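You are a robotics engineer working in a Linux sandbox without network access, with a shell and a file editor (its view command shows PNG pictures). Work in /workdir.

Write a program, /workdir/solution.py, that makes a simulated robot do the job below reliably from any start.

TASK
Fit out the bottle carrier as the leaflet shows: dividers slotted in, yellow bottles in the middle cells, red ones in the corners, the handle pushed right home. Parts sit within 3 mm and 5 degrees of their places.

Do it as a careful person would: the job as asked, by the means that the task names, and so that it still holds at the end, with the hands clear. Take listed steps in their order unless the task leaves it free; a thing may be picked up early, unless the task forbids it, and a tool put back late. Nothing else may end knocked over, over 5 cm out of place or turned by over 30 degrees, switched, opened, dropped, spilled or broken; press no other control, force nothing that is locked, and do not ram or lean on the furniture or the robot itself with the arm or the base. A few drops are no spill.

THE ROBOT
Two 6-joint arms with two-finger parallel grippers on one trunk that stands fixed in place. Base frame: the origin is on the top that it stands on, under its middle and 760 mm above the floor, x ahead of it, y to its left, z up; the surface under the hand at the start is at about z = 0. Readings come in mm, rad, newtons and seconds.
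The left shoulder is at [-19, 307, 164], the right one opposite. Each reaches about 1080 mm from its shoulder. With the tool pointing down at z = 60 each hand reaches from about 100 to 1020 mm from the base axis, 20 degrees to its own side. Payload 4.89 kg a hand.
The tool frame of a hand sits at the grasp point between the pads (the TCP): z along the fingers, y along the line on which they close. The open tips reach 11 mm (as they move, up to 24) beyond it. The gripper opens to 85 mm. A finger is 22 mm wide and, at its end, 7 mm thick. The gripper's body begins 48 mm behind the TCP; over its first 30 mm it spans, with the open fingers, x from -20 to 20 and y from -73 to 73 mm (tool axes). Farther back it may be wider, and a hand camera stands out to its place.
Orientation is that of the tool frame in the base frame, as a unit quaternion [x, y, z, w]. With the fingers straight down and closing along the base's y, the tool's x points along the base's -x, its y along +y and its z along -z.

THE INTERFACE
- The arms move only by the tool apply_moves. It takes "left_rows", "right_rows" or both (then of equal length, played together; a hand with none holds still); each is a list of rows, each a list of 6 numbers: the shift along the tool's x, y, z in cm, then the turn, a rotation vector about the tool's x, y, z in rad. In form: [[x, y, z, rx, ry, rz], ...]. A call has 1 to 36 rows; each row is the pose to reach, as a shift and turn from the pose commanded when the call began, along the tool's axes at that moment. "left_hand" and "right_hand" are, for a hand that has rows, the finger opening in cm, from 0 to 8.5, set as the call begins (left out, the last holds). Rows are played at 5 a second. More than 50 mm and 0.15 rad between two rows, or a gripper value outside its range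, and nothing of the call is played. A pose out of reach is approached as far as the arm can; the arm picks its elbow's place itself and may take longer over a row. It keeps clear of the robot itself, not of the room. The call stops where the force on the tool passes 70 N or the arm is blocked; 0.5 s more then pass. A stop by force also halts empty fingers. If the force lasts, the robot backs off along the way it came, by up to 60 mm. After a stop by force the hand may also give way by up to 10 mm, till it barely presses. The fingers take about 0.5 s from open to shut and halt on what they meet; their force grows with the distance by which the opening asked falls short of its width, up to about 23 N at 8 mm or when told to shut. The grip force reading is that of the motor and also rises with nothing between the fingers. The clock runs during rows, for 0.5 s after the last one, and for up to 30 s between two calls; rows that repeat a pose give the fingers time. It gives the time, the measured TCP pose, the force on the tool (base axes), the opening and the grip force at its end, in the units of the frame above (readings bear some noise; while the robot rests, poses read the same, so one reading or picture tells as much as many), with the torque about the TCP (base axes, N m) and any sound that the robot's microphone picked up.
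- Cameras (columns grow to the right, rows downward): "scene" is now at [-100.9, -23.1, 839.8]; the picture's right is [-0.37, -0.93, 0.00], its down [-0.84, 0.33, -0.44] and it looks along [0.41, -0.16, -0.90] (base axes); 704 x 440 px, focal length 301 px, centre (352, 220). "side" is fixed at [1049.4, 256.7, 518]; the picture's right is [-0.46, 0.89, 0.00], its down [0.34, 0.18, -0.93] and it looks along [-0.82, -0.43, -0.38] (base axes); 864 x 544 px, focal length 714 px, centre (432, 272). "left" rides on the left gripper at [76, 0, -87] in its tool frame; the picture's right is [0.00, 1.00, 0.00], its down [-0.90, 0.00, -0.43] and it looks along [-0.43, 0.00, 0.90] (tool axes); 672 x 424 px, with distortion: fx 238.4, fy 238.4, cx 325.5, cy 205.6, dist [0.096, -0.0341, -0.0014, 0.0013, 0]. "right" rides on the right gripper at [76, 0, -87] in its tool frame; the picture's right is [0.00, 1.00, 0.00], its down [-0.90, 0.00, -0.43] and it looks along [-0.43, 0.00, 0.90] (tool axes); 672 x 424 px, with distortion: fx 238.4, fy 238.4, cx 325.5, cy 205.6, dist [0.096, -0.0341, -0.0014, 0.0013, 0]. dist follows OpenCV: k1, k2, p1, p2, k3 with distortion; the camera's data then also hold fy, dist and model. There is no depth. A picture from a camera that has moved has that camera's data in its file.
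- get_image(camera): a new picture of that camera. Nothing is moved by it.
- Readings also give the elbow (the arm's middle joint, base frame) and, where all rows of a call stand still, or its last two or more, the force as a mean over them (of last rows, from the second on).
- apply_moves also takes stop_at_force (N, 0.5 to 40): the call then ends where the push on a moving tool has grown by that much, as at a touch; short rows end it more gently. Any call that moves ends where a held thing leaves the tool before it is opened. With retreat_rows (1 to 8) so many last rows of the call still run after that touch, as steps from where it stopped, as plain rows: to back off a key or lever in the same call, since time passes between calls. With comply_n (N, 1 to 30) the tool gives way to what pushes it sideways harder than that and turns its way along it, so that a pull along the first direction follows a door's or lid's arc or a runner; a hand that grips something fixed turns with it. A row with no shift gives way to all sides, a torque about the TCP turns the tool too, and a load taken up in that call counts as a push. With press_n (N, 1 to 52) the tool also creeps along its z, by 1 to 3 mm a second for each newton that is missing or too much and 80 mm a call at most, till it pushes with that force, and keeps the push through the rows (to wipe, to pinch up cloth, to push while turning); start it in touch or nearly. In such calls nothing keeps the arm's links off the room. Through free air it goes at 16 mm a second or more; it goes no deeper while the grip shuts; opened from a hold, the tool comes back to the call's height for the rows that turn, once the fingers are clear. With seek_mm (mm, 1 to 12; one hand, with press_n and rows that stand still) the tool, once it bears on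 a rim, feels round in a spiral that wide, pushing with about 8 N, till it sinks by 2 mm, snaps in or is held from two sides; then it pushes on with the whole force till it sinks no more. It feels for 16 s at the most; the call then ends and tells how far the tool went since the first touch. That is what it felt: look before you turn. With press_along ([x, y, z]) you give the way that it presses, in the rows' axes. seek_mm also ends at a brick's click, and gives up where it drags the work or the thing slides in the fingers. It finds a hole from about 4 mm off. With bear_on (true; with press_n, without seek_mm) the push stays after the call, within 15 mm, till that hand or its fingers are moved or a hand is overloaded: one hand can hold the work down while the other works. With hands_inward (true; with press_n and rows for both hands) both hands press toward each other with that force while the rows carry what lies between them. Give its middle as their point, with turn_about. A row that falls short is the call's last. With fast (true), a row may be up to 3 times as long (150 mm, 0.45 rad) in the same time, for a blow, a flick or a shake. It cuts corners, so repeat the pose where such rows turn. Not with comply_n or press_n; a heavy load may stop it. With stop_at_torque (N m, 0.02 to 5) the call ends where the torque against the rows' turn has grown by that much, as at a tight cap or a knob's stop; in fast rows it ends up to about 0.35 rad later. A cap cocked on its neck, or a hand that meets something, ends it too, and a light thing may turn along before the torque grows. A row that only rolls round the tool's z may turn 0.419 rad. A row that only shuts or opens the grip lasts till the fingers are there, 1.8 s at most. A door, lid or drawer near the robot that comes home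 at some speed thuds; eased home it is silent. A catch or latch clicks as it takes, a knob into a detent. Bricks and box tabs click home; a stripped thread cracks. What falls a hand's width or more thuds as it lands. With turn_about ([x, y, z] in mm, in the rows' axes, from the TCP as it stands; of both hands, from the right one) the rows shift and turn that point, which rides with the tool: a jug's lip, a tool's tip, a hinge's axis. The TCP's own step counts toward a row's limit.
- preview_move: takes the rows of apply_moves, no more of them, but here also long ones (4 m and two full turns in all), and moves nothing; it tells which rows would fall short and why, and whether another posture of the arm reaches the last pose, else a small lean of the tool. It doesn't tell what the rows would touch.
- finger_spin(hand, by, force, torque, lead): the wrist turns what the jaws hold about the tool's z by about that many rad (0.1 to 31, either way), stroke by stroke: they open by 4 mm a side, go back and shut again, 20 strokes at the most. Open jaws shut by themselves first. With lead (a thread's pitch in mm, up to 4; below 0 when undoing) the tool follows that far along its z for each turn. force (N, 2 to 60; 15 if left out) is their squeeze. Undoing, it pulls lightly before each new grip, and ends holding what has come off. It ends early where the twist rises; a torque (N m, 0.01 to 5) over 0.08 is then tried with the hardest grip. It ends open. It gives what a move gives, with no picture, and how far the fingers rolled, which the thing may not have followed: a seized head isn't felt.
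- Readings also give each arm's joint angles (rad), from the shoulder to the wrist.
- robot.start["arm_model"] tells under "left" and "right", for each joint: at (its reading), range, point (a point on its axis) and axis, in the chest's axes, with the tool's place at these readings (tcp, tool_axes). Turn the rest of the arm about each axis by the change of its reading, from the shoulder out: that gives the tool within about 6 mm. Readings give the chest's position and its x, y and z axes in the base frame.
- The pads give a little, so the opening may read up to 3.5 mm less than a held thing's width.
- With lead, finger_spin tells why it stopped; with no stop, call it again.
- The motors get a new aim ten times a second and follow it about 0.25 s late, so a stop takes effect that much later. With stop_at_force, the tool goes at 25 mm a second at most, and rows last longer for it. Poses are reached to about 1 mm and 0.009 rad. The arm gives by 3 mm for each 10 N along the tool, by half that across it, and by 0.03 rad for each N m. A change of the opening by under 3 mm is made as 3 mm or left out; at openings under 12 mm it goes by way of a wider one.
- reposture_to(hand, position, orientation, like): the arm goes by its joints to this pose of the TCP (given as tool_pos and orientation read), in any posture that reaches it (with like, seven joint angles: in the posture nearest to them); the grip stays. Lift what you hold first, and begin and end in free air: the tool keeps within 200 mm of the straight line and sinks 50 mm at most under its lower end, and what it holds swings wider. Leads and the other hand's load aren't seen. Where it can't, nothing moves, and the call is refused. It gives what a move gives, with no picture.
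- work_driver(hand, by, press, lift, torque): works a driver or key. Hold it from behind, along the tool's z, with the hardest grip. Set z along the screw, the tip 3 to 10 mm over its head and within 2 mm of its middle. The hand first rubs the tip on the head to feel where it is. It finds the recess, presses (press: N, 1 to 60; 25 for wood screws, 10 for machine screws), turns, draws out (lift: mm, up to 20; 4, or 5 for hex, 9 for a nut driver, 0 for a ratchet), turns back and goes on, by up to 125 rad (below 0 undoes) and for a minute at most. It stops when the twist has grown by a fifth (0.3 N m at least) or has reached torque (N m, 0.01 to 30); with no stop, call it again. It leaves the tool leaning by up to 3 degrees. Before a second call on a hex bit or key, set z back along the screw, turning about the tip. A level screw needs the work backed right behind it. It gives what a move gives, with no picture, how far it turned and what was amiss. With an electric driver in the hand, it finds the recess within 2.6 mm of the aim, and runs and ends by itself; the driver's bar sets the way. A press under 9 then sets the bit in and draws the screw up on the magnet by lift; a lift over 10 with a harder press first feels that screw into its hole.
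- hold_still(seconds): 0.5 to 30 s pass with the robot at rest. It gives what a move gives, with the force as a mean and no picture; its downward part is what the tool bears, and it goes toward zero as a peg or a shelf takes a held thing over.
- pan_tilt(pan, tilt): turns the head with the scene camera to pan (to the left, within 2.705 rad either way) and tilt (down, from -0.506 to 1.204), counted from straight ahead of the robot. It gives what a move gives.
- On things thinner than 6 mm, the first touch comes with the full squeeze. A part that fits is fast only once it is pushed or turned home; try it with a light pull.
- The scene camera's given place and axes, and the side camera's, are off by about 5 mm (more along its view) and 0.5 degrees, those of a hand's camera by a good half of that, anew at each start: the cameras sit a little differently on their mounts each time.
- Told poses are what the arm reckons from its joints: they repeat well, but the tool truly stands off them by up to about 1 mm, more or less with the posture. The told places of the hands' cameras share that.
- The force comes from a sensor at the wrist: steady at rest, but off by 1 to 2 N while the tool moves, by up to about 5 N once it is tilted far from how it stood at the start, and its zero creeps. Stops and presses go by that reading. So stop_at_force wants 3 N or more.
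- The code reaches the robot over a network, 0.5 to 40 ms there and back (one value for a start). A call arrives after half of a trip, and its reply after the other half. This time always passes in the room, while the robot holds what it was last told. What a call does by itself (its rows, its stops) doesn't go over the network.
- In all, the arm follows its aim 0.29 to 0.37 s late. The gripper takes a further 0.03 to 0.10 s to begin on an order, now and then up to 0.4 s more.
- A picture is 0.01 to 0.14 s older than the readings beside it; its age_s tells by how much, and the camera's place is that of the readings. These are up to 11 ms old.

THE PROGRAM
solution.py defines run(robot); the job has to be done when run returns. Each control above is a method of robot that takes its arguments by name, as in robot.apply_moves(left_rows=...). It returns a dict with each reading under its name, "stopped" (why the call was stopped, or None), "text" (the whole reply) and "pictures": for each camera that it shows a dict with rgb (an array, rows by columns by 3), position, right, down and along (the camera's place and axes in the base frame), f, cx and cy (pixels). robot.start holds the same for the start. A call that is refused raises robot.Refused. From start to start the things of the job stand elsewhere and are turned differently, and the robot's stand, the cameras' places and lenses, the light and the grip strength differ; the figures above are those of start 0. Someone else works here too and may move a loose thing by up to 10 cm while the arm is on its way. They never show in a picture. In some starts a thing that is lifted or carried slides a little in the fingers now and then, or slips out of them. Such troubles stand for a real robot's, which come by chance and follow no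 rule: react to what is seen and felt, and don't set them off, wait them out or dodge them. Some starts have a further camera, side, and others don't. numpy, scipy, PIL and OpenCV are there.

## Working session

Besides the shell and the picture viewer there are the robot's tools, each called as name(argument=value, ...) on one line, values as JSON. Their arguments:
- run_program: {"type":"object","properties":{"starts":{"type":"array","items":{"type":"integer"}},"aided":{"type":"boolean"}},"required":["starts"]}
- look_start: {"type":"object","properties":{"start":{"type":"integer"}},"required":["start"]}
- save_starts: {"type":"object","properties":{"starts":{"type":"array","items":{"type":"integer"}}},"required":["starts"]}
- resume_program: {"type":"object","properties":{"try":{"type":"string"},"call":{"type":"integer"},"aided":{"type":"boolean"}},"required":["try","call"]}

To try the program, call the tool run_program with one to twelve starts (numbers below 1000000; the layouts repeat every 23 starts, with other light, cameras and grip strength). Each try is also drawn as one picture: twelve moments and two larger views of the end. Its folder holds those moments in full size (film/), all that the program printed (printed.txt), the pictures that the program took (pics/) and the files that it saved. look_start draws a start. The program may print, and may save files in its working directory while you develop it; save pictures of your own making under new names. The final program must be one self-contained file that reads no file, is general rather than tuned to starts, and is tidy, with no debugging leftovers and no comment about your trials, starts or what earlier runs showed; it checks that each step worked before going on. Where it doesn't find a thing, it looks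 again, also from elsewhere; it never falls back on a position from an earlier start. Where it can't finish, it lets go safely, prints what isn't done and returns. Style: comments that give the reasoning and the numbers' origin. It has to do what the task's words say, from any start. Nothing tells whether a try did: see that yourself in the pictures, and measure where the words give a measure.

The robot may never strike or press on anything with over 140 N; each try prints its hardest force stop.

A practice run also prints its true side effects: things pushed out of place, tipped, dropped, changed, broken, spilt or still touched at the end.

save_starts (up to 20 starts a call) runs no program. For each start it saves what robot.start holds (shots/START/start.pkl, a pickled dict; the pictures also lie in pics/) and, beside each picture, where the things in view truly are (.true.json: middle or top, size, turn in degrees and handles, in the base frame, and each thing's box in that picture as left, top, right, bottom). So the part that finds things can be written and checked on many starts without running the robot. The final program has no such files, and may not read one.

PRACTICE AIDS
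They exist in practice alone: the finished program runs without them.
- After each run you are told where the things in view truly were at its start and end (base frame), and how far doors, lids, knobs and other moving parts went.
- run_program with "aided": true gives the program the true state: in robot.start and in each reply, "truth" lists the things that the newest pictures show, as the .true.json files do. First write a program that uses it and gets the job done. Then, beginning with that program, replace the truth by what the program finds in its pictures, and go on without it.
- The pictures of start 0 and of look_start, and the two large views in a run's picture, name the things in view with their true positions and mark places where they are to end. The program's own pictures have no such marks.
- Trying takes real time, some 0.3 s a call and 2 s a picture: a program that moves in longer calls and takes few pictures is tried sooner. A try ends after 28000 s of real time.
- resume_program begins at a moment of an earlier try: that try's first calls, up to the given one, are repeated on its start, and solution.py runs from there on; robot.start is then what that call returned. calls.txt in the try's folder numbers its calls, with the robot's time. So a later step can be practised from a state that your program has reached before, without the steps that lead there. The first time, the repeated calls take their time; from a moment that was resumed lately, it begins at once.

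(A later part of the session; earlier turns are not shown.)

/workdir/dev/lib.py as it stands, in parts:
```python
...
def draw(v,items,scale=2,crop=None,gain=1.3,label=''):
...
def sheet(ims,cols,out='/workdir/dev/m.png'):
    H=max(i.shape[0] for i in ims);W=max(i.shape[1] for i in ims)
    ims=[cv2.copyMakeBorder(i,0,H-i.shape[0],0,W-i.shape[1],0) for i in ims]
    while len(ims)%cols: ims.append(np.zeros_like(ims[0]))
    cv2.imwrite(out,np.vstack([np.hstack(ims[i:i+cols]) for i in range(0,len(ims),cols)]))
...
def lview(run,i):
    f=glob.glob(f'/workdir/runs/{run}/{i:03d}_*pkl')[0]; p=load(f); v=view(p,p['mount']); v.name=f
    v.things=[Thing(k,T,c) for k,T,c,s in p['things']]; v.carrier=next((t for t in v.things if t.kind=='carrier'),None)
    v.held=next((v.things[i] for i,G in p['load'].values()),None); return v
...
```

```bash
cd /workdir/dev; sed -n '/=== STEP (.handle/,$p' ../runs/036_start101/log.txt | grep -v "KNOWN\|discover" | cut -c1-200 | awk '/fit carrier/{c++; if(c%2==0) next} {print}' | head -150
```

```text
=== STEP ('handle', None) [-117.0, 0.0, 199.0]
CHOSE handle [184.0, 252.0, 32.0] 9.5 ('left', [-17.0, 0.0, 163.0], 'lean', 10.0) cpu 53
  r t580.2 n19 f p[401.2, -286.1, 730.0] F[-1.0, 0.8, 1.1] M[-0.12, 0.06, 0.0] w46.4 travel<park<travel 
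  l t584.5 n18 f p[182.9, 209.8, 268.3] F[-0.2, -0.4, 0.3] M[0.05, -0.03, 0.0] w36.0 travel<reach<take 
PIC 070_review left review<reach<take cpu 53
      fit handle s0.90 n152 [-0.1, 0.3, 0.2, -0.0] sd[0.44, 0.13, 0.29, 0.11] ERR[0.6, -0.4, 1.0] tilt 90/90.0 fit
      fit handle s0.90 n152 [-0.1, 0.3, 0.3, -0.0] sd[0.44, 0.13, 0.35, 0.11] ERR[0.6, -0.6, 1.0] tilt 90/90.0 fit
      fit handle s0.89 n154 [-0.8, 0.3, 1.0, -0.0, 1.2] sd[1.07, 0.13, 1.48, 0.11, 2.31] ERR[0.6, -1.3, 1.7] tilt 90/91.2 fit
  l t592.7 n10 f8.0 p[183.9, 208.7, 103.8] F[-0.7, 0.1, -0.1] M[-0.01, -0.09, 0.0] w36.0 reach<take<_step 
PIC 071_review left review<reach<take cpu 53
      fit handle s0.85 n132 [-0.1, -0.0, 0.2, -0.0] sd[0.41, 0.07, 0.38, 0.07] ERR[0.6, -0.6, 1.1] tilt 90/90.0 fit
      fit handle s0.85 n132 [-0.0, -0.0, 0.6, -0.0] sd[0.47, 0.07, 0.51, 0.07] ERR[0.6, -1.1, 1.0] tilt 90/90.0 fit
      fit handle s0.86 n134 [-0.3, -0.0, 1.5, -0.0, 1.2] sd[1.34, 0.07, 1.42, 0.07, 0.94] ERR[0.6, -2.0, 1.3] tilt 90/91.2 fit
  l t596.6 n8 f8.0 p[184.1, 208.9, 48.5] F[-0.5, 0.9, 0.1] M[-0.13, -0.07, 0.01] w36.0 reach<take<_step 
  l t598.2 n4 f p[184.0, 209.0, 48.4] F[-1.1, 0.3, 0.2] M[-0.03, -0.05, 0.1] w15.5 grip<shut<take 
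  l t600.1 n6 f p[183.9, 209.0, 83.7] F[-0.6, 0.2, -0.8] M[-0.04, -0.08, -0.02] w15.5 take<_step 
  l t624.5 n28 f20.0 p[347.6, -121.7, 216.1] F[-1.0, -0.2, -0.6] M[0.02, -0.14, -0.03] w15.5 travel<carry<arrive 
PIC 072_sight left sight<arrive<_step cpu 54
      fit handle s0.58 n98 [-0.1, 0.7, -0.8, -0.1, 0.4, 0.3] sd[0.62, 0.08, 0.52, 0.16, 0.53, 0.07] ERR[1.2, -0.9, 1.5] tilt 90/90.4 measure_load
      fit handle s0.60 n101 [-1.5, 0.5, -2.9, -0.1, 3.4, 0.2] sd[1.28, 0.09, 0.8, 0.16, 0.72, 0.08] ERR[1.4, -2.3, 5.4] tilt 90/93.3 measure_load
      fit carrier s0.63 n256 [-1.8, 0.9, -0.8, -0.6] sd[0.17, 0.17, 0.3, 0.14] ERR[1.0, 0.5, -0.4] tilt 0/0.0 dyaw -0.7 fit
  l t634.0 n11 f6 p[274.4, -300.6, 214.5] F[-1.2, 0.2, -1.1] M[-0.01, -0.16, -0.02] w15.5 leg<advance<_step 
PIC 073_sight left sight<leg<advance cpu 54
      fit handle s0.65 n99 [-0.1, -0.2, 0.2, -0.0, -0.5, 0.1] sd[0.6, 0.08, 0.47, 0.16, 0.46, 0.07] ERR[1.2, -1.1, 1.0] tilt 90/89.4 measure_load
      fit handle s0.66 n102 [-1.4, -0.2, 1.3, -0.0, 0.4, 0.1] sd[1.47, 0.08, 0.61, 0.16, 0.61, 0.07] ERR[1.1, -2.1, 0.3] tilt 90/90.2 measure_load
      fit carrier s0.61 n44 [-0.3, 0.7, -0.0, 0.5] sd[0.25, 0.38, 0.46, 0.26] ERR[1.7, 0.8, -0.4] tilt 0/0.0 dyaw -0.2 fit
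  l t637.6 n8 f6 p[225.1, -300.2, 215.2] F[0.0, -0.5, -0.4] M[0.06, -0.01, 0.0] w15.5 leg<advance<_step 
PIC 074_sight left sight<leg<advance cpu 54
      fit handle s0.62 n101 [-0.1, -0.1, 0.1, -0.0, 0.1, 0.1] sd[0.61, 0.08, 0.49, 0.16, 0.49, 0.07] ERR[0.8, -1.6, 1.0] tilt 90/90.0 measure_load
      fit handle s0.73 n103 [-1.9, -0.3, -1.6, 0.0, 3.1, -0.1] sd[1.26, 0.07, 0.57, 0.16, 0.55, 0.07] ERR[1.0, -3.3, 4.5] tilt 90/93.0 measure_load
      fit carrier s0.57 n42 [0.1, 0.8, -0.1, 0.5] sd[0.26, 0.38, 0.47, 0.31] ERR[1.8, 0.4, -0.5] tilt 0/0.0 dyaw -0.2 fit
  l t639.4 n4 f20.0 p[239.6, -297.6, 210.9] F[-0.9, -0.6, -0.4] M[0.07, -0.13, -0.03] w15.5 leg<advance<_step 
  l t641.5 n7 f6 p[224.7, -297.8, 210.9] F[-0.4, -0.4, -0.1] M[0.05, -0.07, -0.04] w15.5 leg<advance<_step 
PIC 075_sight left sight<leg<advance cpu 54
      fit handle s0.74 n101 [-0.1, 0.0, -0.4, 0.0, 0.4, -0.1] sd[0.6, 0.07, 0.43, 0.16, 0.4, 0.06] ERR[1.4, -2.8, 5.8] tilt 87/90.5 measure_load
      fit handle s0.78 n101 [-0.9, 0.1, -0.4, 0.0, 0.9, -0.1] sd[1.19, 0.07, 0.55, 0.16, 0.51, 0.06] ERR[1.5, -3.5, 6.1] tilt 87/91.0 measure_load
      fit carrier s0.54 n23 [0.1, 0.0, -0.0, 0.1] sd[0.25, 0.5, 0.48, 0.32] ERR[1.0, 0.4, -0.4] tilt 0/0.0 dyaw -0.6 fit
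  l t643.8 n7 f6 p[224.1, -285.8, 210.5] F[-0.9, -0.5, -0.9] M[0.06, -0.11, -0.04] w15.5 leg<advance<_step stopped in row 5 (left hand): TOUCH
PIC 076_sight left sight<leg<advance cpu 54
      fit handle s0.76 n102 [-0.2, 0.1, 0.2, -0.0, 0.2, 0.0] sd[0.6, 0.07, 0.44, 0.16, 0.4, 0.06] ERR[0.8, -3.1, 4.9] tilt 87/90.0 measure_load
      fit handle s0.76 n102 [-0.9, 0.1, 0.3, -0.0, 0.5, 0.0] sd[1.17, 0.07, 0.56, 0.16, 0.51, 0.06] ERR[0.8, -3.8, 4.8] tilt 87/90.3 measure_load
      fit carrier s0.14 n40 [0.1, -0.1, -0.0, -0.1] sd[0.36, 0.45, 0.49, 0.49] ERR[0.9, -3.6, -0.4] tilt 0/0.0 dyaw -0.8 fit
  l t645.4 n4 f20.0 p[223.9, -297.4, 206.7] F[-1.0, -0.3, -0.3] M[0.02, -0.15, -0.03] w15.5 leg<advance<_step 
  l t647.6 n7 f6 p[224.2, -281.8, 207.3] F[-0.9, 0.0, -0.6] M[-0.02, -0.13, -0.02] w15.5 leg<advance<_step stopped in row 5 (left hand): TOUCH
PIC 077_sight left sight<leg<advance cpu 55
      fit handle s0.74 n101 [-0.3, 0.2, 0.4, -0.0, -0.7, 0.0] sd[0.6, 0.07, 0.47, 0.16, 0.42, 0.06] ERR[1.9, -3.4, 3.9] tilt 87/89.4 measure_load
      fit handle s0.75 n102 [-1.6, 0.2, 1.0, -0.0, -0.6, 0.0] sd[1.18, 0.07, 0.58, 0.16, 0.53, 0.06] ERR[1.8, -4.6, 3.3] tilt 87/89.5 measure_load
      fit carrier s0.05 n44 [-0.1, -0.1, -0.0, -0.4] sd[0.39, 0.47, 0.49, 0.6] ERR[0.9, -6.4, -0.4] tilt 0/0.0 dyaw -1.1 fit
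  l t649.4 n4 f20.0 p[223.7, -295.8, 213.1] F[-1.1, -0.7, -0.9] M[0.09, -0.15, -0.04] w15.5 leg<advance<_step 
  l t651.6 n7 f6 p[224.5, -278.2, 214.5] F[-0.8, -0.3, -0.8] M[0.03, -0.11, -0.03] w15.5 leg<advance<_step stopped in row 6 (left hand): TOUCH
PIC 078_sight left sight<leg<advance cpu 55
      fit handle s0.75 n102 [-0.2, -0.3, 0.3, 0.0, 0.3, -0.0] sd[0.6, 0.07, 0.46, 0.16, 0.41, 0.06] ERR[1.0, -3.7, 4.4] tilt 87/90.3 measure_load
      fit handle s0.76 n102 [-1.0, -0.2, 0.5, 0.0, 0.5, -0.0] sd[1.15, 0.07, 0.58, 0.16, 0.52, 0.06] ERR[1.0, -4.5, 4.3] tilt 87/90.5 measure_load
      fit carrier s0.06 n53 [-0.1, -0.0, 0.0, 0.1] sd[0.42, 0.45, 0.5, 0.57] ERR[1.0, -10.4, -0.4] tilt 0/0.0 dyaw -0.6 fit
  l t653.6 n4 f20.0 p[227.2, -292.0, 209.7] F[-1.0, 0.5, -0.7] M[-0.08, -0.15, -0.03] w15.5 leg<advance<_step 
  l t655.8 n7 f7 p[227.3, -274.8, 209.9] F[-1.0, -0.2, -0.8] M[0.05, -0.13, -0.03] w15.5 leg<advance<_step stopped in row 6 (left hand): TOUCH
PIC 079_sight left sight<leg<advance cpu 55
      fit handle s0.66 n103 [-0.2, 0.2, 1.2, -0.0, -0.9, 0.1] sd[0.61, 0.08, 0.52, 0.16, 0.44, 0.07] ERR[1.2, -3.5, 2.0] tilt 87/89.4 measure_load
      fit handle s0.77 n103 [0.1, -0.3, -4.0, 0.0, 3.1, -0.2] sd[1.24, 0.07, 0.59, 0.17, 0.51, 0.06] ERR[1.5, -3.3, 9.8] tilt 87/93.4 measure_load
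      fit carrier s0.05 n56 [0.0, 0.1, -0.0, -0.0] sd[0.41, 0.46, 0.5, 0.53] ERR[1.1, -13.5, -0.4] tilt 0/0.0 dyaw -0.7 fit
  l t657.6 n4 f20.0 p[221.6, -287.8, 207.6] F[-0.5, -0.5, -0.4] M[0.07, -0.07, -0.01] w15.5 leg<advance<_step 
  l t659.9 n7 f7 p[221.2, -270.0, 208.8] F[-0.7, -0.2, -0.8] M[0.03, -0.09, -0.03] w15.5 leg<advance<_step stopped in row 7 (left hand): TOUCH
PIC 080_sight left sight<leg<advance cpu 55
      fit handle s0.60 n105 [0.0, -0.0, 0.4, 0.0, -0.2, -0.1] sd[0.6, 0.08, 0.61, 0.17, 0.52, 0.07] ERR[1.7, -3.1, 10.0] tilt 84/89.8 measure_load
      fit handle s0.78 n104 [-0.5, 0.4, 5.6, -0.1, -4.7, 0.3] sd[1.17, 0.07, 0.57, 0.17, 0.55, 0.06] ERR[1.2, -3.6, 1.8] tilt 84/85.3 measure_load
      fit carrier s0.03 n46 [0.0, 0.0, -0.0, -0.0] sd[0.44, 0.48, 0.5, 0.71] ERR[1.0, -16.5, -0.4] tilt 0/0.0 dyaw -0.7 fit
  l t661.7 n5 f20.0 p[223.7, -284.9, 206.2] F[-1.1, 0.2, -0.8] M[-0.03, -0.14, -0.01] w15.5 leg<advance<_step 
  l t663.9 n7 f7 p[223.8, -269.0, 205.6] F[-1.2, -0.5, -0.3] M[0.05, -0.16, -0.03] w15.5 leg<advance<_step stopped in row 7 (left hand): TOUCH
PIC 081_sight left sight<leg<advance cpu 55
      fit handle s0.73 n105 [-0.0, -0.0, -0.8, 0.0, 1.3, -0.0] sd[0.6, 0.07, 0.5, 0.16, 0.44, 0.07] ERR[1.3, -3.1, 3.3] tilt 89/91.1 measure_load
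      fit handle s0.77 n103 [-0.6, -0.0, -1.6, 0.0, 2.1, -0.1] sd[1.17, 0.07, 0.6, 0.16, 0.55, 0.07] ERR[1.4, -3.7, 4.5] tilt 89/92.0 measure_load
      fit carrier s0.02 n68 [0.0, -0.0, -0.0, -0.1] sd[0.44, 0.48, 0.5, 0.64] ERR[1.0, -19.5, -0.4] tilt 0/0.0 dyaw -0.7 fit
  l t665.7 n4 f20.0 p[225.0, -282.4, 217.4] F[-0.8, 0.0, -1.0] M[0.0, -0.09, -0.01] w15.5 leg<advance<_step 
  l t668.0 n7 f7 p[225.3, -265.7, 217.7] F[-0.5, -1.7, -0.4] M[0.07, -0.07, -0.01] w15.5 leg<advance<_step stopped in row 7 (left hand): TOUCH
PIC 082_sight left sight<leg<advance cpu 55
      fit handle s0.61 n100 [0.0, 0.2, -0.1, 0.0, -0.3, -0.1] sd[0.63, 0.08, 0.49, 0.16, 0.48, 0.07] ERR[1.0, -3.4, 3.1] tilt 85/89.1 measure_load
      fit handle s0.74 n102 [-1.3, 0.2, -1.0, -0.0, -1.0, -0.1] sd[1.16, 0.07, 0.62, 0.16, 0.56, 0.07] ERR[1.1, -4.9, 3.4] tilt 85/88.5 measure_load
      fit carrier s0.03 n71 [-0.0, 0.0, 0.0, 0.1] sd[0.44, 0.46, 0.5, 0.58] ERR[1.0, -19.5, -0.4] tilt 0/0.0 dyaw -0.6 fit
  l t669.8 n4 f20.0 p[224.2, -279.4, 211.0] F[-0.8, -0.5, -0.6] M[0.05, -0.11, -0.03] w15.5 leg<advance<_step 
  l t672.0 n7 f12 p[224.3, -265.4, 212.5] F[-1.4, -0.5, -1.0] M[0.07, -0.2, -0.05] w15.5 leg<advance<_step stopped in row 7 (left hand): TOUCH
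PIC 083_sight left sight<leg<advance cpu 56
      fit handle s0.73 n105 [-0.1, -0.3, 0.5, 0.0, 0.3, -0.0] sd[0.59, 0.07, 0.48, 0.16, 0.41, 0.07] ERR[0.7, -5.3, 3.4] tilt 86/89.5 measure_load
      fit handle s0.73 n105 [-0.5, -0.3, 0.6, 0.0, 0.3, -0.0] sd[1.14, 0.07, 0.6, 0.16, 0.53, 0.07] ERR[0.7, -5.7, 3.2] tilt 86/89.5 measure_load
      fit carrier s0.02 n72 [0.0, -0.0, 0.0, -0.1] sd[0.45, 0.48, 0.5, 0.6] ERR[1.0, -21.5, -0.4] tilt 0/0.0 dyaw 0.2 fit
  l t673.6 n9 f6 p[224.1, -264.1, 211.4] F[-0.7, -0.7, -0.8] M[0.09, -0.1, -0.03] w15.5 leg<advance<_step stopped in row 4 (left hand): TOUCH
PIC 084_sight left sight<leg<advance cpu 56
      fit handle s0.74 n102 [-0.0, 0.2, -0.1, -0.0, 0.2, 0.0] sd[0.59, 0.07, 0.48, 0.16, 0.41, 0.07] ERR[0.7, -5.0, 2.7] tilt 87/90.0 measure_load
      fit handle s0.74 n101 [-0.2, 0.2, -0.2, -0.0, 0.3, 0.0] sd[1.14, 0.07, 0.6, 0.16, 0.53, 0.07] ERR[0.7, -5.2, 2.8] tilt 87/90.1 measure_load
      fit carrier s0.03 n76 [-0.0, 0.1, -0.0, 0.4] sd[0.45, 0.47, 0.49, 0.41] ERR[1.1, -22.5, -0.4] tilt 0/0.0 dyaw 0.7 fit
  l t675.2 n4 f20.0 p[224.5, -263.5, 209.8] F[-1.4, -11.8, 1.4] M[0.19, -0.2, -0.01] w15.5 leg<advance<_step 
  l t677.0 n9 f6 p[224.1, -259.0, 208.2] F[-0.9, -0.2, -0.7] M[0.01, -0.11, -0.03] w15.5 leg<advance<_step stopped in row 4 (left hand): TOUCH
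PIC 085_sight left sight<leg<advance cpu 56
      fit handle s0.75 n103 [0.1, -0.1, -0.4, 0.0, 1.1, -0.1] sd[0.59, 0.07, 0.48, 0.16, 0.41, 0.07] ERR[0.9, -4.7, 3.8] tilt 88/91.2 measure_load
      fit handle s0.74 n103 [0.1, -0.1, -0.9, 0.0, 1.4, -0.1] sd[1.15, 0.07, 0.6, 0.16, 0.52, 0.07] ERR[0.9, -4.7, 4.4] tilt 88/91.6 measure_load
      fit carrier s0.03 n87 [-0.0, 0.0, 0.0, -0.0] sd[0.43, 0.47, 0.49, 0.46] ERR[1.0, -32.5, -0.4] tilt 0/0.0 dyaw 0.3 fit
  l t678.6 n4 f20.0 p[225.2, -259.9, 213.6] F[-0.8, -0.3, -1.0] M[0.04, -0.1, -0.03] w15.5 leg<advance<_step 
  l t680.5 n9 f6 p[224.9, -252.9, 213.5] F[-1.0, -0.1, -0.5] M[0.01, -0.14, -0.03] w15.5 leg<advance<_step stopped in row 5 (left hand): TOUCH
PIC 086_sight left sight<leg<advance cpu 56
      fit handle s0.75 n103 [0.0, 0.0, -0.2, -0.0, 0.2, -0.0] sd[0.59, 0.07, 0.47, 0.16, 0.41, 0.06] ERR[0.7, -4.8, 3.8] tilt 87/90.5 measure_load
      fit handle s0.75 n103 [0.1, 0.0, -0.3, -0.0, 0.2, -0.0] sd[1.16, 0.07, 0.6, 0.16, 0.54, 0.06] ERR[0.8, -4.8, 3.9] tilt 87/90.5 measure_load
      fit carrier s0.02 n106 [0.0, -0.0, -0.0, -0.1] sd[0.43, 0.48, 0.47, 0.3] ERR[1.0, -35.5, -0.4] tilt 0/0.0 dyaw -0.8 fit
  l t682.5 n4 f20.0 p[228.0, -260.9, 210.5] F[-1.3, 0.1, -0.3] M[-0.03, -0.18, -0.02] w15.5 leg<advance<_step 
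  l t684.5 n9 f7 p[227.8, -249.8, 210.5] F[-0.9, -0.1, -0.8] M[0.01, -0.13, -0.02] w15.5 leg<advance<_step stopped in row 5 (left hand): TOUCH
PIC 087_sight left sight<leg<advance cpu 57
      fit handle s0.69 n100 [-0.1, 0.1, 1.3, -0.0, -1.2, 0.1] sd[0.6, 0.08, 0.5, 0.16, 0.45, 0.07] ERR[1.2, -5.1, 2.1] tilt 86/88.4 measure_load
      fit handle s0.70 n100 [0.8, -0.4, -3.4, 0.1, 2.4, -0.2] sd[1.23, 0.07, 0.64, 0.17, 0.54, 0.07] ERR[1.5, -4.2, 9.2] tilt 86/91.9 measure_load
      fit carrier s0.01 n105 [0.0, -0.0, -0.0, -0.1] sd[0.45, 0.48, 0.49, 0.41] ERR[1.0, -36.5, -0.4] tilt 0/0.0 dyaw 0.2 fit
  l t686.5 n4 f20.0 p[221.4, -261.4, 211.7] F[-0.7, 0.0, -1.0] M[0.02, -0.1, -0.03] w15.5 leg<advance<_step 
  l t688.6 n9 f7 p[221.9, -248.7, 212.8] F[-1.2, 0.4, -0.5] M[-0.07, -0.17, -0.02] w15.5 leg<advance<_step stopped in row 5 (left hand): TOUCH
PIC 088_sight left sight<leg<advance cpu 57
      fit handle s0.78 n100 [-0.1, -0.0, 0.9, -0.0, -0.4, 0.0] sd[0.6, 0.07, 0.46, 0.16, 0.39, 0.06] ERR[1.4, -4.4, 0.5] tilt 88/89.9 measure_load
      fit handle s0.78 n100 [-0.4, -0.0, 1.5, -0.0, -0.7, 0.0] sd[1.22, 0.07, 0.56, 0.16, 0.52, 0.06] ERR[1.3, -4.7, -0.3] tilt 88/89.6 measure_load
      fit carrier s0.02 n128 [-0.0, -0.0, -0.0, -0.2] sd[0.43, 0.47, 0.48, 0.3] ERR[1.0, -39.5, -0.4] tilt 0/0.0 dyaw 0.1 fit
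  l t690.7 n4 f20.0 p[224.0, -261.0, 206.5] F[-1.2, 0.0, -0.6] M[-0.01, -0.16, -0.03] w15.5 leg<advance<_step 
  l t692.9 n9 f7 p[223.7, -245.8, 206.1] F[-1.3, -0.5, -0.6] M[0.06, -0.19, -0.02] w15.5 leg<advance<_step stopped in row 5 (left hand): TOUCH
PIC 089_sight left sight<leg<advance cpu 58
      fit handle s0.69 n104 [-0.0, -0.2, -0.1, 0.0, -0.0, 0.0] sd[0.6, 0.08, 0.5, 0.16, 0.42, 0.06] ERR[1.0, -4.5, 0.9] tilt 88/89.9 measure_load
      fit handle s0.71 n103 [-0.0, -0.2, -0.4, 0.0, 0.2, -0.0] sd[1.19, 0.08, 0.66, 0.16, 0.58, 0.07] ERR[1.1, -4.5, 1.4] tilt 88/90.2 measure_load
      fit carrier s0.02 n132 [0.0, 0.0, 0.0, 0.2] sd[0.43, 0.47, 0.48, 0.3] ERR[2.0, -40.5, -0.4] tilt 0/0.0 dyaw 0.5 fit
  l t695.1 n4 f20.0 p[225.9, -257.8, 219.1] F[-0.9, -0.1, -1.1] M[0.02, -0.12, -0.03] w15.5 leg<advance<_step 
  l t701.1 n9 f7 p[226.3, -144.8, 219.0] F[-5.2, -2.3, -0.8] M[0.09, -0.09, 0.21] w15.5 leg<advance<_step 
PIC 090_sight left sight<leg<advance cpu 58
      fit handle s0.67 n94 [0.0, 0.4, 0.3, -0.0, 0.1, 0.0] sd[0.61, 0.08, 0.51, 0.16, 0.42, 0.07] ERR[0.8, -4.5, 0.4] tilt 88/89.9 measure_load
      fit handle s0.67 n94 [-0.1, 0.4, 0.4, -0.0, 0.1, 0.0] sd[1.25, 0.08, 0.66, 0.16, 0.57, 0.07] ERR[0.7, -4.6, 0.3] tilt 88/89.9 measure_load
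      fit carrier s0.22 n181 [0.1, -0.0, 0.2, -0.5] sd[0.27, 0.21, 0.38, 0.26] ERR[1.0, -40.6, -0.2] tilt 0/0.0 dyaw -0.1 fit
  l t704.2 n4 f p[226.5, -144.4, 219.0] F[-1.1, -0.7, -0.5] M[0.11, -0.16, -0.04] w40.3 grip<release<_step 
  l t705.9 n5 f p[227.2, -144.0, 268.3] F[-1.3, -0.6, -0.2] M[0.08, -0.17, -0.06] w40.3 rise<_step 
  l t709.6 n15 f p[226.1, -31.5, 299.7] F[-0.7, -1.0, -0.6] M[0.14, -0.11, -0.03] w40.3 travel<push_home<settle 
PIC 091_push_home left push_home<settle<_step cpu 60
  l t713.5 n16 f p[225.3, -67.0, 299.8] F[-0.4, -0.1, -0.1] M[0.01, -0.05, 0.01] w40.3 travel<push_home<settle 
PIC 092_push_home left push_home<settle<_step cpu 60
      fit carrier s0.27 n378 [-0.1, -1.2, 0.2, -0.6] sd[0.26, 0.14, 0.36, 0.14] ERR[-0.2, -40.4, -0.2] tilt 0/0.0 dyaw -0.3 fit
      fit handle s0.68 n280 [0.5, 0.1, 0.2, 9.0, 1.5] sd[0.39, 0.09, 0.27, 0.25, 0.06] ERR[0.3, -1.9, -1.2] tilt 99/99.0 push_home
      fit handle s0.50 n294 [21.4, 0.4, -0.3, 8.8, 1.5] sd[0.42, 0.08, 0.27, 0.34, 0.08] ERR[0.0, 16.7, 4.4] tilt 99/98.8 push_home
      fit handle s0.38 n297 [19.7, 0.4, -0.1, 7.5, 1.5] sd[0.4, 0.1, 0.29, 0.37, 0.1] ERR[-0.0, 58.1, 9.7] tilt 99/97.5 push_home
      fit handle s0.33 n285 [14.3, 0.2, -0.0, 7.7, 1.2] sd[0.33, 0.15, 0.3, 0.44, 0.13] ERR[0.2, 99.2, 14.6] tilt 99/97.7 push_home
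CHOSE handle [223.0, -106.0, 195.0] 11.8 ('left', [-12.0, 0.0, 48.0], 'lean', 9.0) cpu 61
  l t721.1 n28 f p[223.1, -35.4, 288.2] F[-1.1, -0.5, -0.4] M[0.08, -0.17, -0.02] w32.4 travel<push_home<settle 
  l t724.8 n5 f8.0 p[223.3, -35.7, 218.4] F[-0.9, 0.0, 0.2] M[-0.01, -0.14, 0.0] w32.4 push_home<settle<_step 
  l t726.4 n4 f p[223.2, -35.8, 218.4] F[-1.3, 0.0, 0.3] M[-0.01, -0.11, -0.02] w15.5 grip<shut<push_home 
  l t732.0 n11 f6 p[227.2, 57.4, 210.8] F[-0.3, -0.7, 0.6] M[0.07, -0.03, -0.03] w15.5 leg<advance<push_home 
PIC 093_sight left sight<leg<advance cpu 61
      fit handle s0.62 n86 [-0.0, -0.0, -0.0, 0.0, -0.1, 0.3] sd[0.39, 0.11, 0.76, 0.17, 0.74, 0.09] ERR[-0.1, -1.6, -0.0] tilt 90/89.9 measure_load
      fit handle s0.65 n91 [-0.7, -0.2, -2.7, 0.0, 1.7, 0.2] sd[0.57, 0.1, 1.18, 0.17, 1.02, 0.08] ERR[-0.2, -2.2, 0.4] tilt 90/91.7 measure_load
      fit carrier s0.65 n222 [1.0, -0.6, 0.3, 0.1] sd[0.08, 0.13, 0.3, 0.08] ERR[-0.1, -0.8, 0.4] tilt 0/0.0 dyaw -0.3 fit
  l t734.5 n7 f6 p[226.1, 81.1, 211.3] F[-4.9, -2.8, 0.8] M[0.16, -0.12, 0.11] w15.5 leg<advance<push_home 
PIC 094_sight left sight<leg<advance cpu 61
      fit handle s0.68 n77 [-0.0, 0.3, 0.0, -0.0, 0.1, 0.0] sd[0.56, 0.12, 0.78, 0.17, 0.7, 0.09] ERR[-0.1, -1.9, -0.7] tilt 90/90.0 measure_load
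      fit handle s0.70 n78 [-0.3, 0.3, -0.4, -0.0, 0.4, -0.0] sd[0.69, 0.11, 1.4, 0.17, 1.14, 0.09] ERR[-0.1, -2.2, -0.6] tilt 90/90.3 measure_load
      fit carrier s0.63 n299 [0.6, -0.1, 0.4, 0.1] sd[0.11, 0.13, 0.23, 0.07] ERR[-0.1, -1.4, 0.8] tilt 0/0.0 dyaw -0.2 fit
```

```bash
cd /workdir/dev; cat > t_x.py <<'E'
from lib import *
ims=[]
for i in (72,74,75,76):
    v=lview('036_start101',i); oth=[t for t in v.things]
    ims+=[draw(v,[(v.held,[t for t in oth if t is not v.held]),(v.carrier,[t for t in oth if t is not v.carrier])],1.3)]
sheet(ims,2)
E
python t_x.py; for s in 84 107; do echo; echo $s; sed -n '/=== STEP (.handle/,$p' ../runs/036_start$s/log.txt | grep -v "KNOWN\|discover" | cut -c1-200 | awk '/fit carrier/{c++; if(c%2==0) next} {print}' | sed -n '14,50p'; done
```

```text
84
  l t624.6 n4 f p[166.1, 157.0, 47.3] F[-0.3, -1.5, -0.6] M[0.22, -0.02, 0.04] w15.6 grip<shut<take 
  l t626.7 n7 f p[165.9, 157.1, 84.2] F[0.2, -1.6, -2.0] M[0.23, 0.04, 0.01] w15.6 take<_step 
  l t652.5 n29 f20.0 p[345.5, -169.4, 215.2] F[-0.1, -1.4, -0.8] M[0.19, -0.01, -0.02] w15.6 travel<carry<arrive 
PIC 079_sight left sight<arrive<_step cpu 63
      fit handle s0.56 n92 [-0.1, -0.3, -0.4, 0.0, -0.6, -0.0] sd[0.62, 0.09, 0.53, 0.16, 0.55, 0.08] ERR[-0.1, -0.8, -0.6] tilt 90/89.2 measure_load
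      fit handle s0.55 n93 [-0.0, -0.3, -0.2, 0.0, -0.9, -0.0] sd[1.54, 0.09, 0.76, 0.16, 0.92, 0.08] ERR[-0.1, -0.7, -0.8] tilt 90/89.0 measure_load
      fit handle s0.56 n92 [0.4, -0.3, -0.3, 0.0, -1.1, -0.0] sd[2.29, 0.09, 0.86, 0.16, 1.22, 0.08] ERR[-0.1, -0.3, -0.8] tilt 90/88.8 measure_load
      fit carrier s0.53 n216 [-0.9, -0.2, -0.0, 0.0] sd[0.17, 0.19, 0.32, 0.16] ERR[-1.1, 0.1, -0.5] tilt 0/0.0 dyaw -0.3 fit
  l t662.9 n11 f6 p[275.0, -348.3, 214.5] F[0.1, -1.3, -0.8] M[0.18, 0.01, -0.01] w15.6 leg<advance<_step 
PIC 080_sight left sight<leg<advance cpu 64
      fit handle s0.68 n92 [0.0, 0.0, 0.2, -0.0, 0.2, 0.1] sd[0.61, 0.08, 0.47, 0.16, 0.49, 0.07] ERR[-0.2, -0.4, -0.8] tilt 91/90.1 measure_load
      fit handle s0.67 n92 [-0.2, 0.0, 0.3, -0.0, 0.3, 0.1] sd[1.44, 0.08, 0.65, 0.16, 0.76, 0.07] ERR[-0.2, -0.5, -0.9] tilt 91/90.2 measure_load
      fit carrier s0.65 n50 [-0.2, 0.1, 0.0, 0.0] sd[0.24, 0.35, 0.46, 0.22] ERR[-1.1, 0.3, -0.4] tilt 0/0.0 dyaw -0.2 fit
  l t666.6 n8 f6 p[224.5, -348.6, 214.8] F[-0.1, -1.2, -1.0] M[0.16, -0.02, -0.02] w15.6 leg<advance<_step 
PIC 081_sight left sight<leg<advance cpu 64
      fit handle s0.71 n91 [-0.1, -0.1, -0.7, 0.0, 0.1, 0.0] sd[0.61, 0.08, 0.48, 0.16, 0.5, 0.07] ERR[-0.7, -0.8, 0.2] tilt 91/90.2 measure_load
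      fit handle s0.73 n90 [-0.2, -0.1, -1.5, 0.0, 1.0, -0.0] sd[1.46, 0.08, 0.66, 0.16, 0.83, 0.07] ERR[-0.5, -1.0, 1.6] tilt 91/91.1 measure_load
      fit carrier s0.68 n43 [-0.2, -0.1, -0.0, -0.1] sd[0.24, 0.34, 0.46, 0.25] ERR[-1.2, 0.3, -0.5] tilt 0/0.0 dyaw -0.3 fit
  l t669.6 n7 f6 p[225.4, -314.0, 214.4] F[0.2, -2.5, 0.0] M[0.4, -0.04, -0.11] w15.6 leg<advance<_step 
PIC 082_sight left sight<leg<advance cpu 65
      fit handle s0.66 n92 [0.1, 0.0, 0.3, -0.0, 0.1, 0.0] sd[0.61, 0.08, 0.47, 0.16, 0.49, 0.07] ERR[-0.0, -0.2, -0.5] tilt 91/90.2 measure_load
      fit handle s0.66 n91 [0.1, 0.0, 0.3, -0.0, 0.1, 0.0] sd[1.44, 0.08, 0.65, 0.16, 0.75, 0.07] ERR[-0.0, -0.1, -0.5] tilt 91/90.2 measure_load
      fit carrier s0.67 n89 [-0.3, -0.1, 0.0, -0.0] sd[0.19, 0.28, 0.39, 0.17] ERR[-1.2, 0.4, -0.4] tilt 0/0.0 dyaw -0.3 fit
  l t675.9 n9 f6 p[226.0, -197.6, 215.5] F[3.2, -4.6, 2.3] M[0.33, -0.06, -0.08] w15.6 leg<advance<_step 
PIC 083_sight left sight<leg<advance cpu 65
      fit handle s0.63 n83 [0.0, -0.2, -0.1, 0.0, 0.3, 0.0] sd[0.62, 0.09, 0.48, 0.16, 0.49, 0.07] ERR[-0.5, -0.8, -0.2] tilt 90/90.2 measure_load
      fit handle s0.65 n80 [0.2, -0.2, -0.3, -0.0, 0.4, 0.1] sd[1.52, 0.09, 0.7, 0.16, 0.79, 0.07] ERR[-0.5, -0.6, -0.0] tilt 90/90.3 measure_load
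      fit carrier s0.68 n149 [-0.7, -0.2, -0.1, 0.1] sd[0.14, 0.14, 0.32, 0.16] ERR[-1.3, 0.8, -0.5] tilt 0/0.0 dyaw -0.1 fit
  l t678.2 n4 f p[226.2, -197.5, 215.5] F[0.0, -2.0, -0.4] M[0.28, -0.01, 0.01] w40.5 grip<release<_step 
  l t680.0 n6 f p[225.1, -196.5, 267.5] F[-0.4, -2.0, -1.0] M[0.3, -0.05, -0.03] w40.5 rise<_step 
  l t683.9 n16 f p[223.2, -79.2, 299.4] F[0.0, -2.1, -0.7] M[0.27, -0.01, -0.06] w40.5 travel<push_home<settle 
PIC 084_push_home left push_home<settle<_step cpu 65
  l t687.8 n16 f p[223.7, -114.1, 299.0] F[-0.1, -1.3, -0.4] M[0.13, -0.01, -0.02] w40.5 travel<push_home<settle 
PIC 085_push_home left push_home<settle<_step cpu 65
      fit carrier s0.69 n372 [0.6, 0.3, 0.0, -0.1] sd[0.13, 0.09, 0.21, 0.08] ERR[-1.0, 0.2, -0.5] tilt 0/0.0 dyaw -0.2 fit
      fit handle s0.52 n233 [-1.0, -0.3, -0.0, 0.1, -0.1] sd[1.17, 0.09, 0.28, 0.54, 0.11] ERR[-0.8, -38.7, -1.6] tilt 90/90.1 push_home
      fit handle s0.64 n264 [-0.1, -0.3, 0.1, -0.1, -0.1] sd[0.52, 0.07, 0.23, 0.32, 0.07] ERR[-0.6, 0.4, -1.4] tilt 90/89.9 push_home

107
  l t584.1 n4 f p[166.2, 157.2, 47.3] F[0.5, 0.4, 0.6] M[-0.07, 0.09, 0.03] w15.6 grip<shut<take 
  l t586.1 n7 f p[166.0, 157.0, 83.1] F[0.8, 0.7, -0.4] M[-0.12, 0.14, 0.03] w15.6 take<_step 
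  l t611.9 n29 f20.0 p[344.8, -170.2, 216.5] F[0.7, 1.1, -0.7] M[-0.18, 0.15, 0.03] w15.6 travel<carry<arrive 
PIC 076_sight left sight<arrive<_step cpu 50
      fit handle s0.76 n95 [-0.2, -0.2, -0.5, 0.0, -0.7, -0.0] sd[0.62, 0.08, 0.47, 0.16, 0.49, 0.07] ERR[-0.6, -0.7, -0.3] tilt 90/89.0 measure_load
      fit handle s0.77 n97 [-0.4, -0.2, -0.5, 0.0, -0.7, -0.0] sd[1.49, 0.08, 0.65, 0.16, 0.73, 0.07] ERR[-0.6, -0.9, -0.4] tilt 90/89.0 measure_load
      fit carrier s0.64 n259 [-1.2, -0.3, -0.2, -0.2] sd[0.16, 0.17, 0.32, 0.13] ERR[-0.4, 0.4, 0.1] tilt 0/0.0 dyaw -0.3 fit
  l t621.4 n11 f6 p[274.0, -349.0, 215.8] F[0.8, 0.3, 0.1] M[-0.07, 0.12, 0.04] w15.6 leg<advance<_step 
PIC 077_sight left sight<leg<advance cpu 50
      fit handle s0.58 n94 [-0.1, -0.3, 0.5, 0.0, -0.8, 0.0] sd[0.63, 0.09, 0.53, 0.16, 0.56, 0.07] ERR[-0.0, -0.4, 0.5] tilt 87/88.9 measure_load
      fit handle s0.69 n95 [-1.1, -0.3, -0.4, 0.0, -2.2, 0.0] sd[1.46, 0.08, 0.7, 0.16, 0.82, 0.07] ERR[-0.1, -1.8, 0.3] tilt 87/87.5 measure_load
      fit carrier s0.77 n56 [-0.3, -0.0, 0.1, 0.1] sd[0.22, 0.33, 0.46, 0.2] ERR[-0.4, 0.7, 0.2] tilt 0/0.0 dyaw -0.2 fit
  l t623.0 n4 f20.0 p[277.9, -339.8, 212.6] F[1.1, 0.0, -0.2] M[-0.02, 0.17, 0.04] w15.6 leg<advance<_step 
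PIC 078_sight left sight<leg<advance cpu 50
      fit handle s0.73 n95 [-0.1, 0.0, 0.2, 0.0, -0.3, -0.0] sd[0.62, 0.08, 0.49, 0.16, 0.51, 0.07] ERR[0.2, -1.9, -0.5] tilt 90/89.9 measure_load
      fit handle s0.74 n96 [-0.4, 0.0, 0.4, -0.0, -0.3, -0.0] sd[1.45, 0.08, 0.66, 0.16, 0.75, 0.07] ERR[0.2, -2.2, -0.8] tilt 90/89.9 measure_load
      fit carrier s0.82 n82 [-0.2, -0.0, 0.1, 0.1] sd[0.21, 0.32, 0.39, 0.18] ERR[-0.4, 0.5, 0.2] tilt 0/0.0 dyaw -0.2 fit
  l t624.6 n4 f20.0 p[282.8, -331.6, 218.7] F[0.7, 0.5, -0.4] M[-0.08, 0.13, 0.03] w15.6 leg<advance<_step 
PIC 079_sight left sight<leg<advance cpu 50
      fit handle s0.75 n94 [-0.0, 0.1, 0.1, -0.0, 0.0, 0.0] sd[0.62, 0.08, 0.48, 0.16, 0.5, 0.07] ERR[-0.7, -2.7, -0.5] tilt 90/90.0 measure_load
      fit handle s0.74 n95 [-0.2, 0.1, 0.2, -0.0, 0.1, 0.0] sd[1.46, 0.08, 0.66, 0.16, 0.75, 0.07] ERR[-0.7, -2.8, -0.6] tilt 90/90.0 measure_load
      fit carrier s0.81 n104 [-0.2, -0.2, 0.0, 0.2] sd[0.2, 0.3, 0.36, 0.15] ERR[-0.7, 0.5, 0.1] tilt 0/0.0 dyaw -0.1 fit
  l t626.3 n4 f20.0 p[289.3, -321.8, 215.2] F[0.5, 0.6, -0.3] M[-0.09, 0.1, 0.01] w15.6 leg<advance<_step 
PIC 080_sight left sight<leg<advance cpu 51
      fit handle s0.75 n96 [-0.1, -0.0, -0.1, 0.0, -0.1, -0.0] sd[0.62, 0.08, 0.48, 0.16, 0.5, 0.07] ERR[-0.2, -2.0, -0.9] tilt 90/89.9 measure_load
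      fit handle s0.76 n95 [-0.3, -0.0, -0.1, 0.0, 0.0, -0.0] sd[1.46, 0.08, 0.66, 0.16, 0.77, 0.07] ERR[-0.2, -2.2, -0.9] tilt 90/90.0 measure_load
      fit carrier s0.75 n111 [-0.3, -0.0, 0.1, 0.0] sd[0.2, 0.31, 0.35, 0.16] ERR[-0.7, 0.8, 0.2] tilt 0/0.0 dyaw -0.1 fit
  l t627.9 n4 f20.0 p[286.9, -312.0, 215.7] F[0.6, 0.0, 0.0] M[-0.04, 0.09, 0.03] w15.6 leg<advance<_step 
PIC 081_sight left sight<leg<advance cpu 51
      fit handle s0.75 n94 [-0.1, -0.2, -0.1, 0.0, -0.0, 0.0] sd[0.62, 0.08, 0.49, 0.16, 0.51, 0.07] ERR[-0.8, -2.3, -0.4] tilt 90/89.9 measure_load
      fit handle s0.74 n95 [-0.3, -0.2, -0.0, 0.0, 0.1, 0.0] sd[1.45, 0.08, 0.66, 0.16, 0.75, 0.07] ERR[-0.8, -2.5, -0.4] tilt 90/90.0 measure_load
      fit carrier s0.74 n130 [0.0, -0.2, -0.0, 0.0] sd[0.18, 0.28, 0.32, 0.14] ERR[-0.9, 0.8, 0.2] tilt 0/0.0 dyaw -0.1 fit
  l t629.5 n4 f20.0 p[292.0, -302.9, 209.5] F[0.9, 0.0, -0.4] M[0.0, 0.15, 0.03] w15.6 leg<advance<_step 
PIC 082_sight left sight<leg<advance cpu 51
      fit handle s0.72 n95 [0.0, 0.1, 0.1, -0.0, -0.1, 0.0] sd[0.62, 0.08, 0.49, 0.16, 0.52, 0.07] ERR[-0.6, -2.1, -0.7] tilt 90/89.8 measure_load
      fit handle s0.73 n94 [0.1, 0.1, 0.1, -0.0, -0.1, 0.0] sd[1.45, 0.08, 0.67, 0.16, 0.81, 0.07] ERR[-0.6, -2.1, -0.7] tilt 90/89.8 measure_load
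      fit carrier s0.74 n140 [0.2, 0.1, -0.3, -0.0] sd[0.16, 0.28, 0.31, 0.13] ERR[-0.8, 0.6, -0.1] tilt 0/0.0 dyaw -0.1 fit
```

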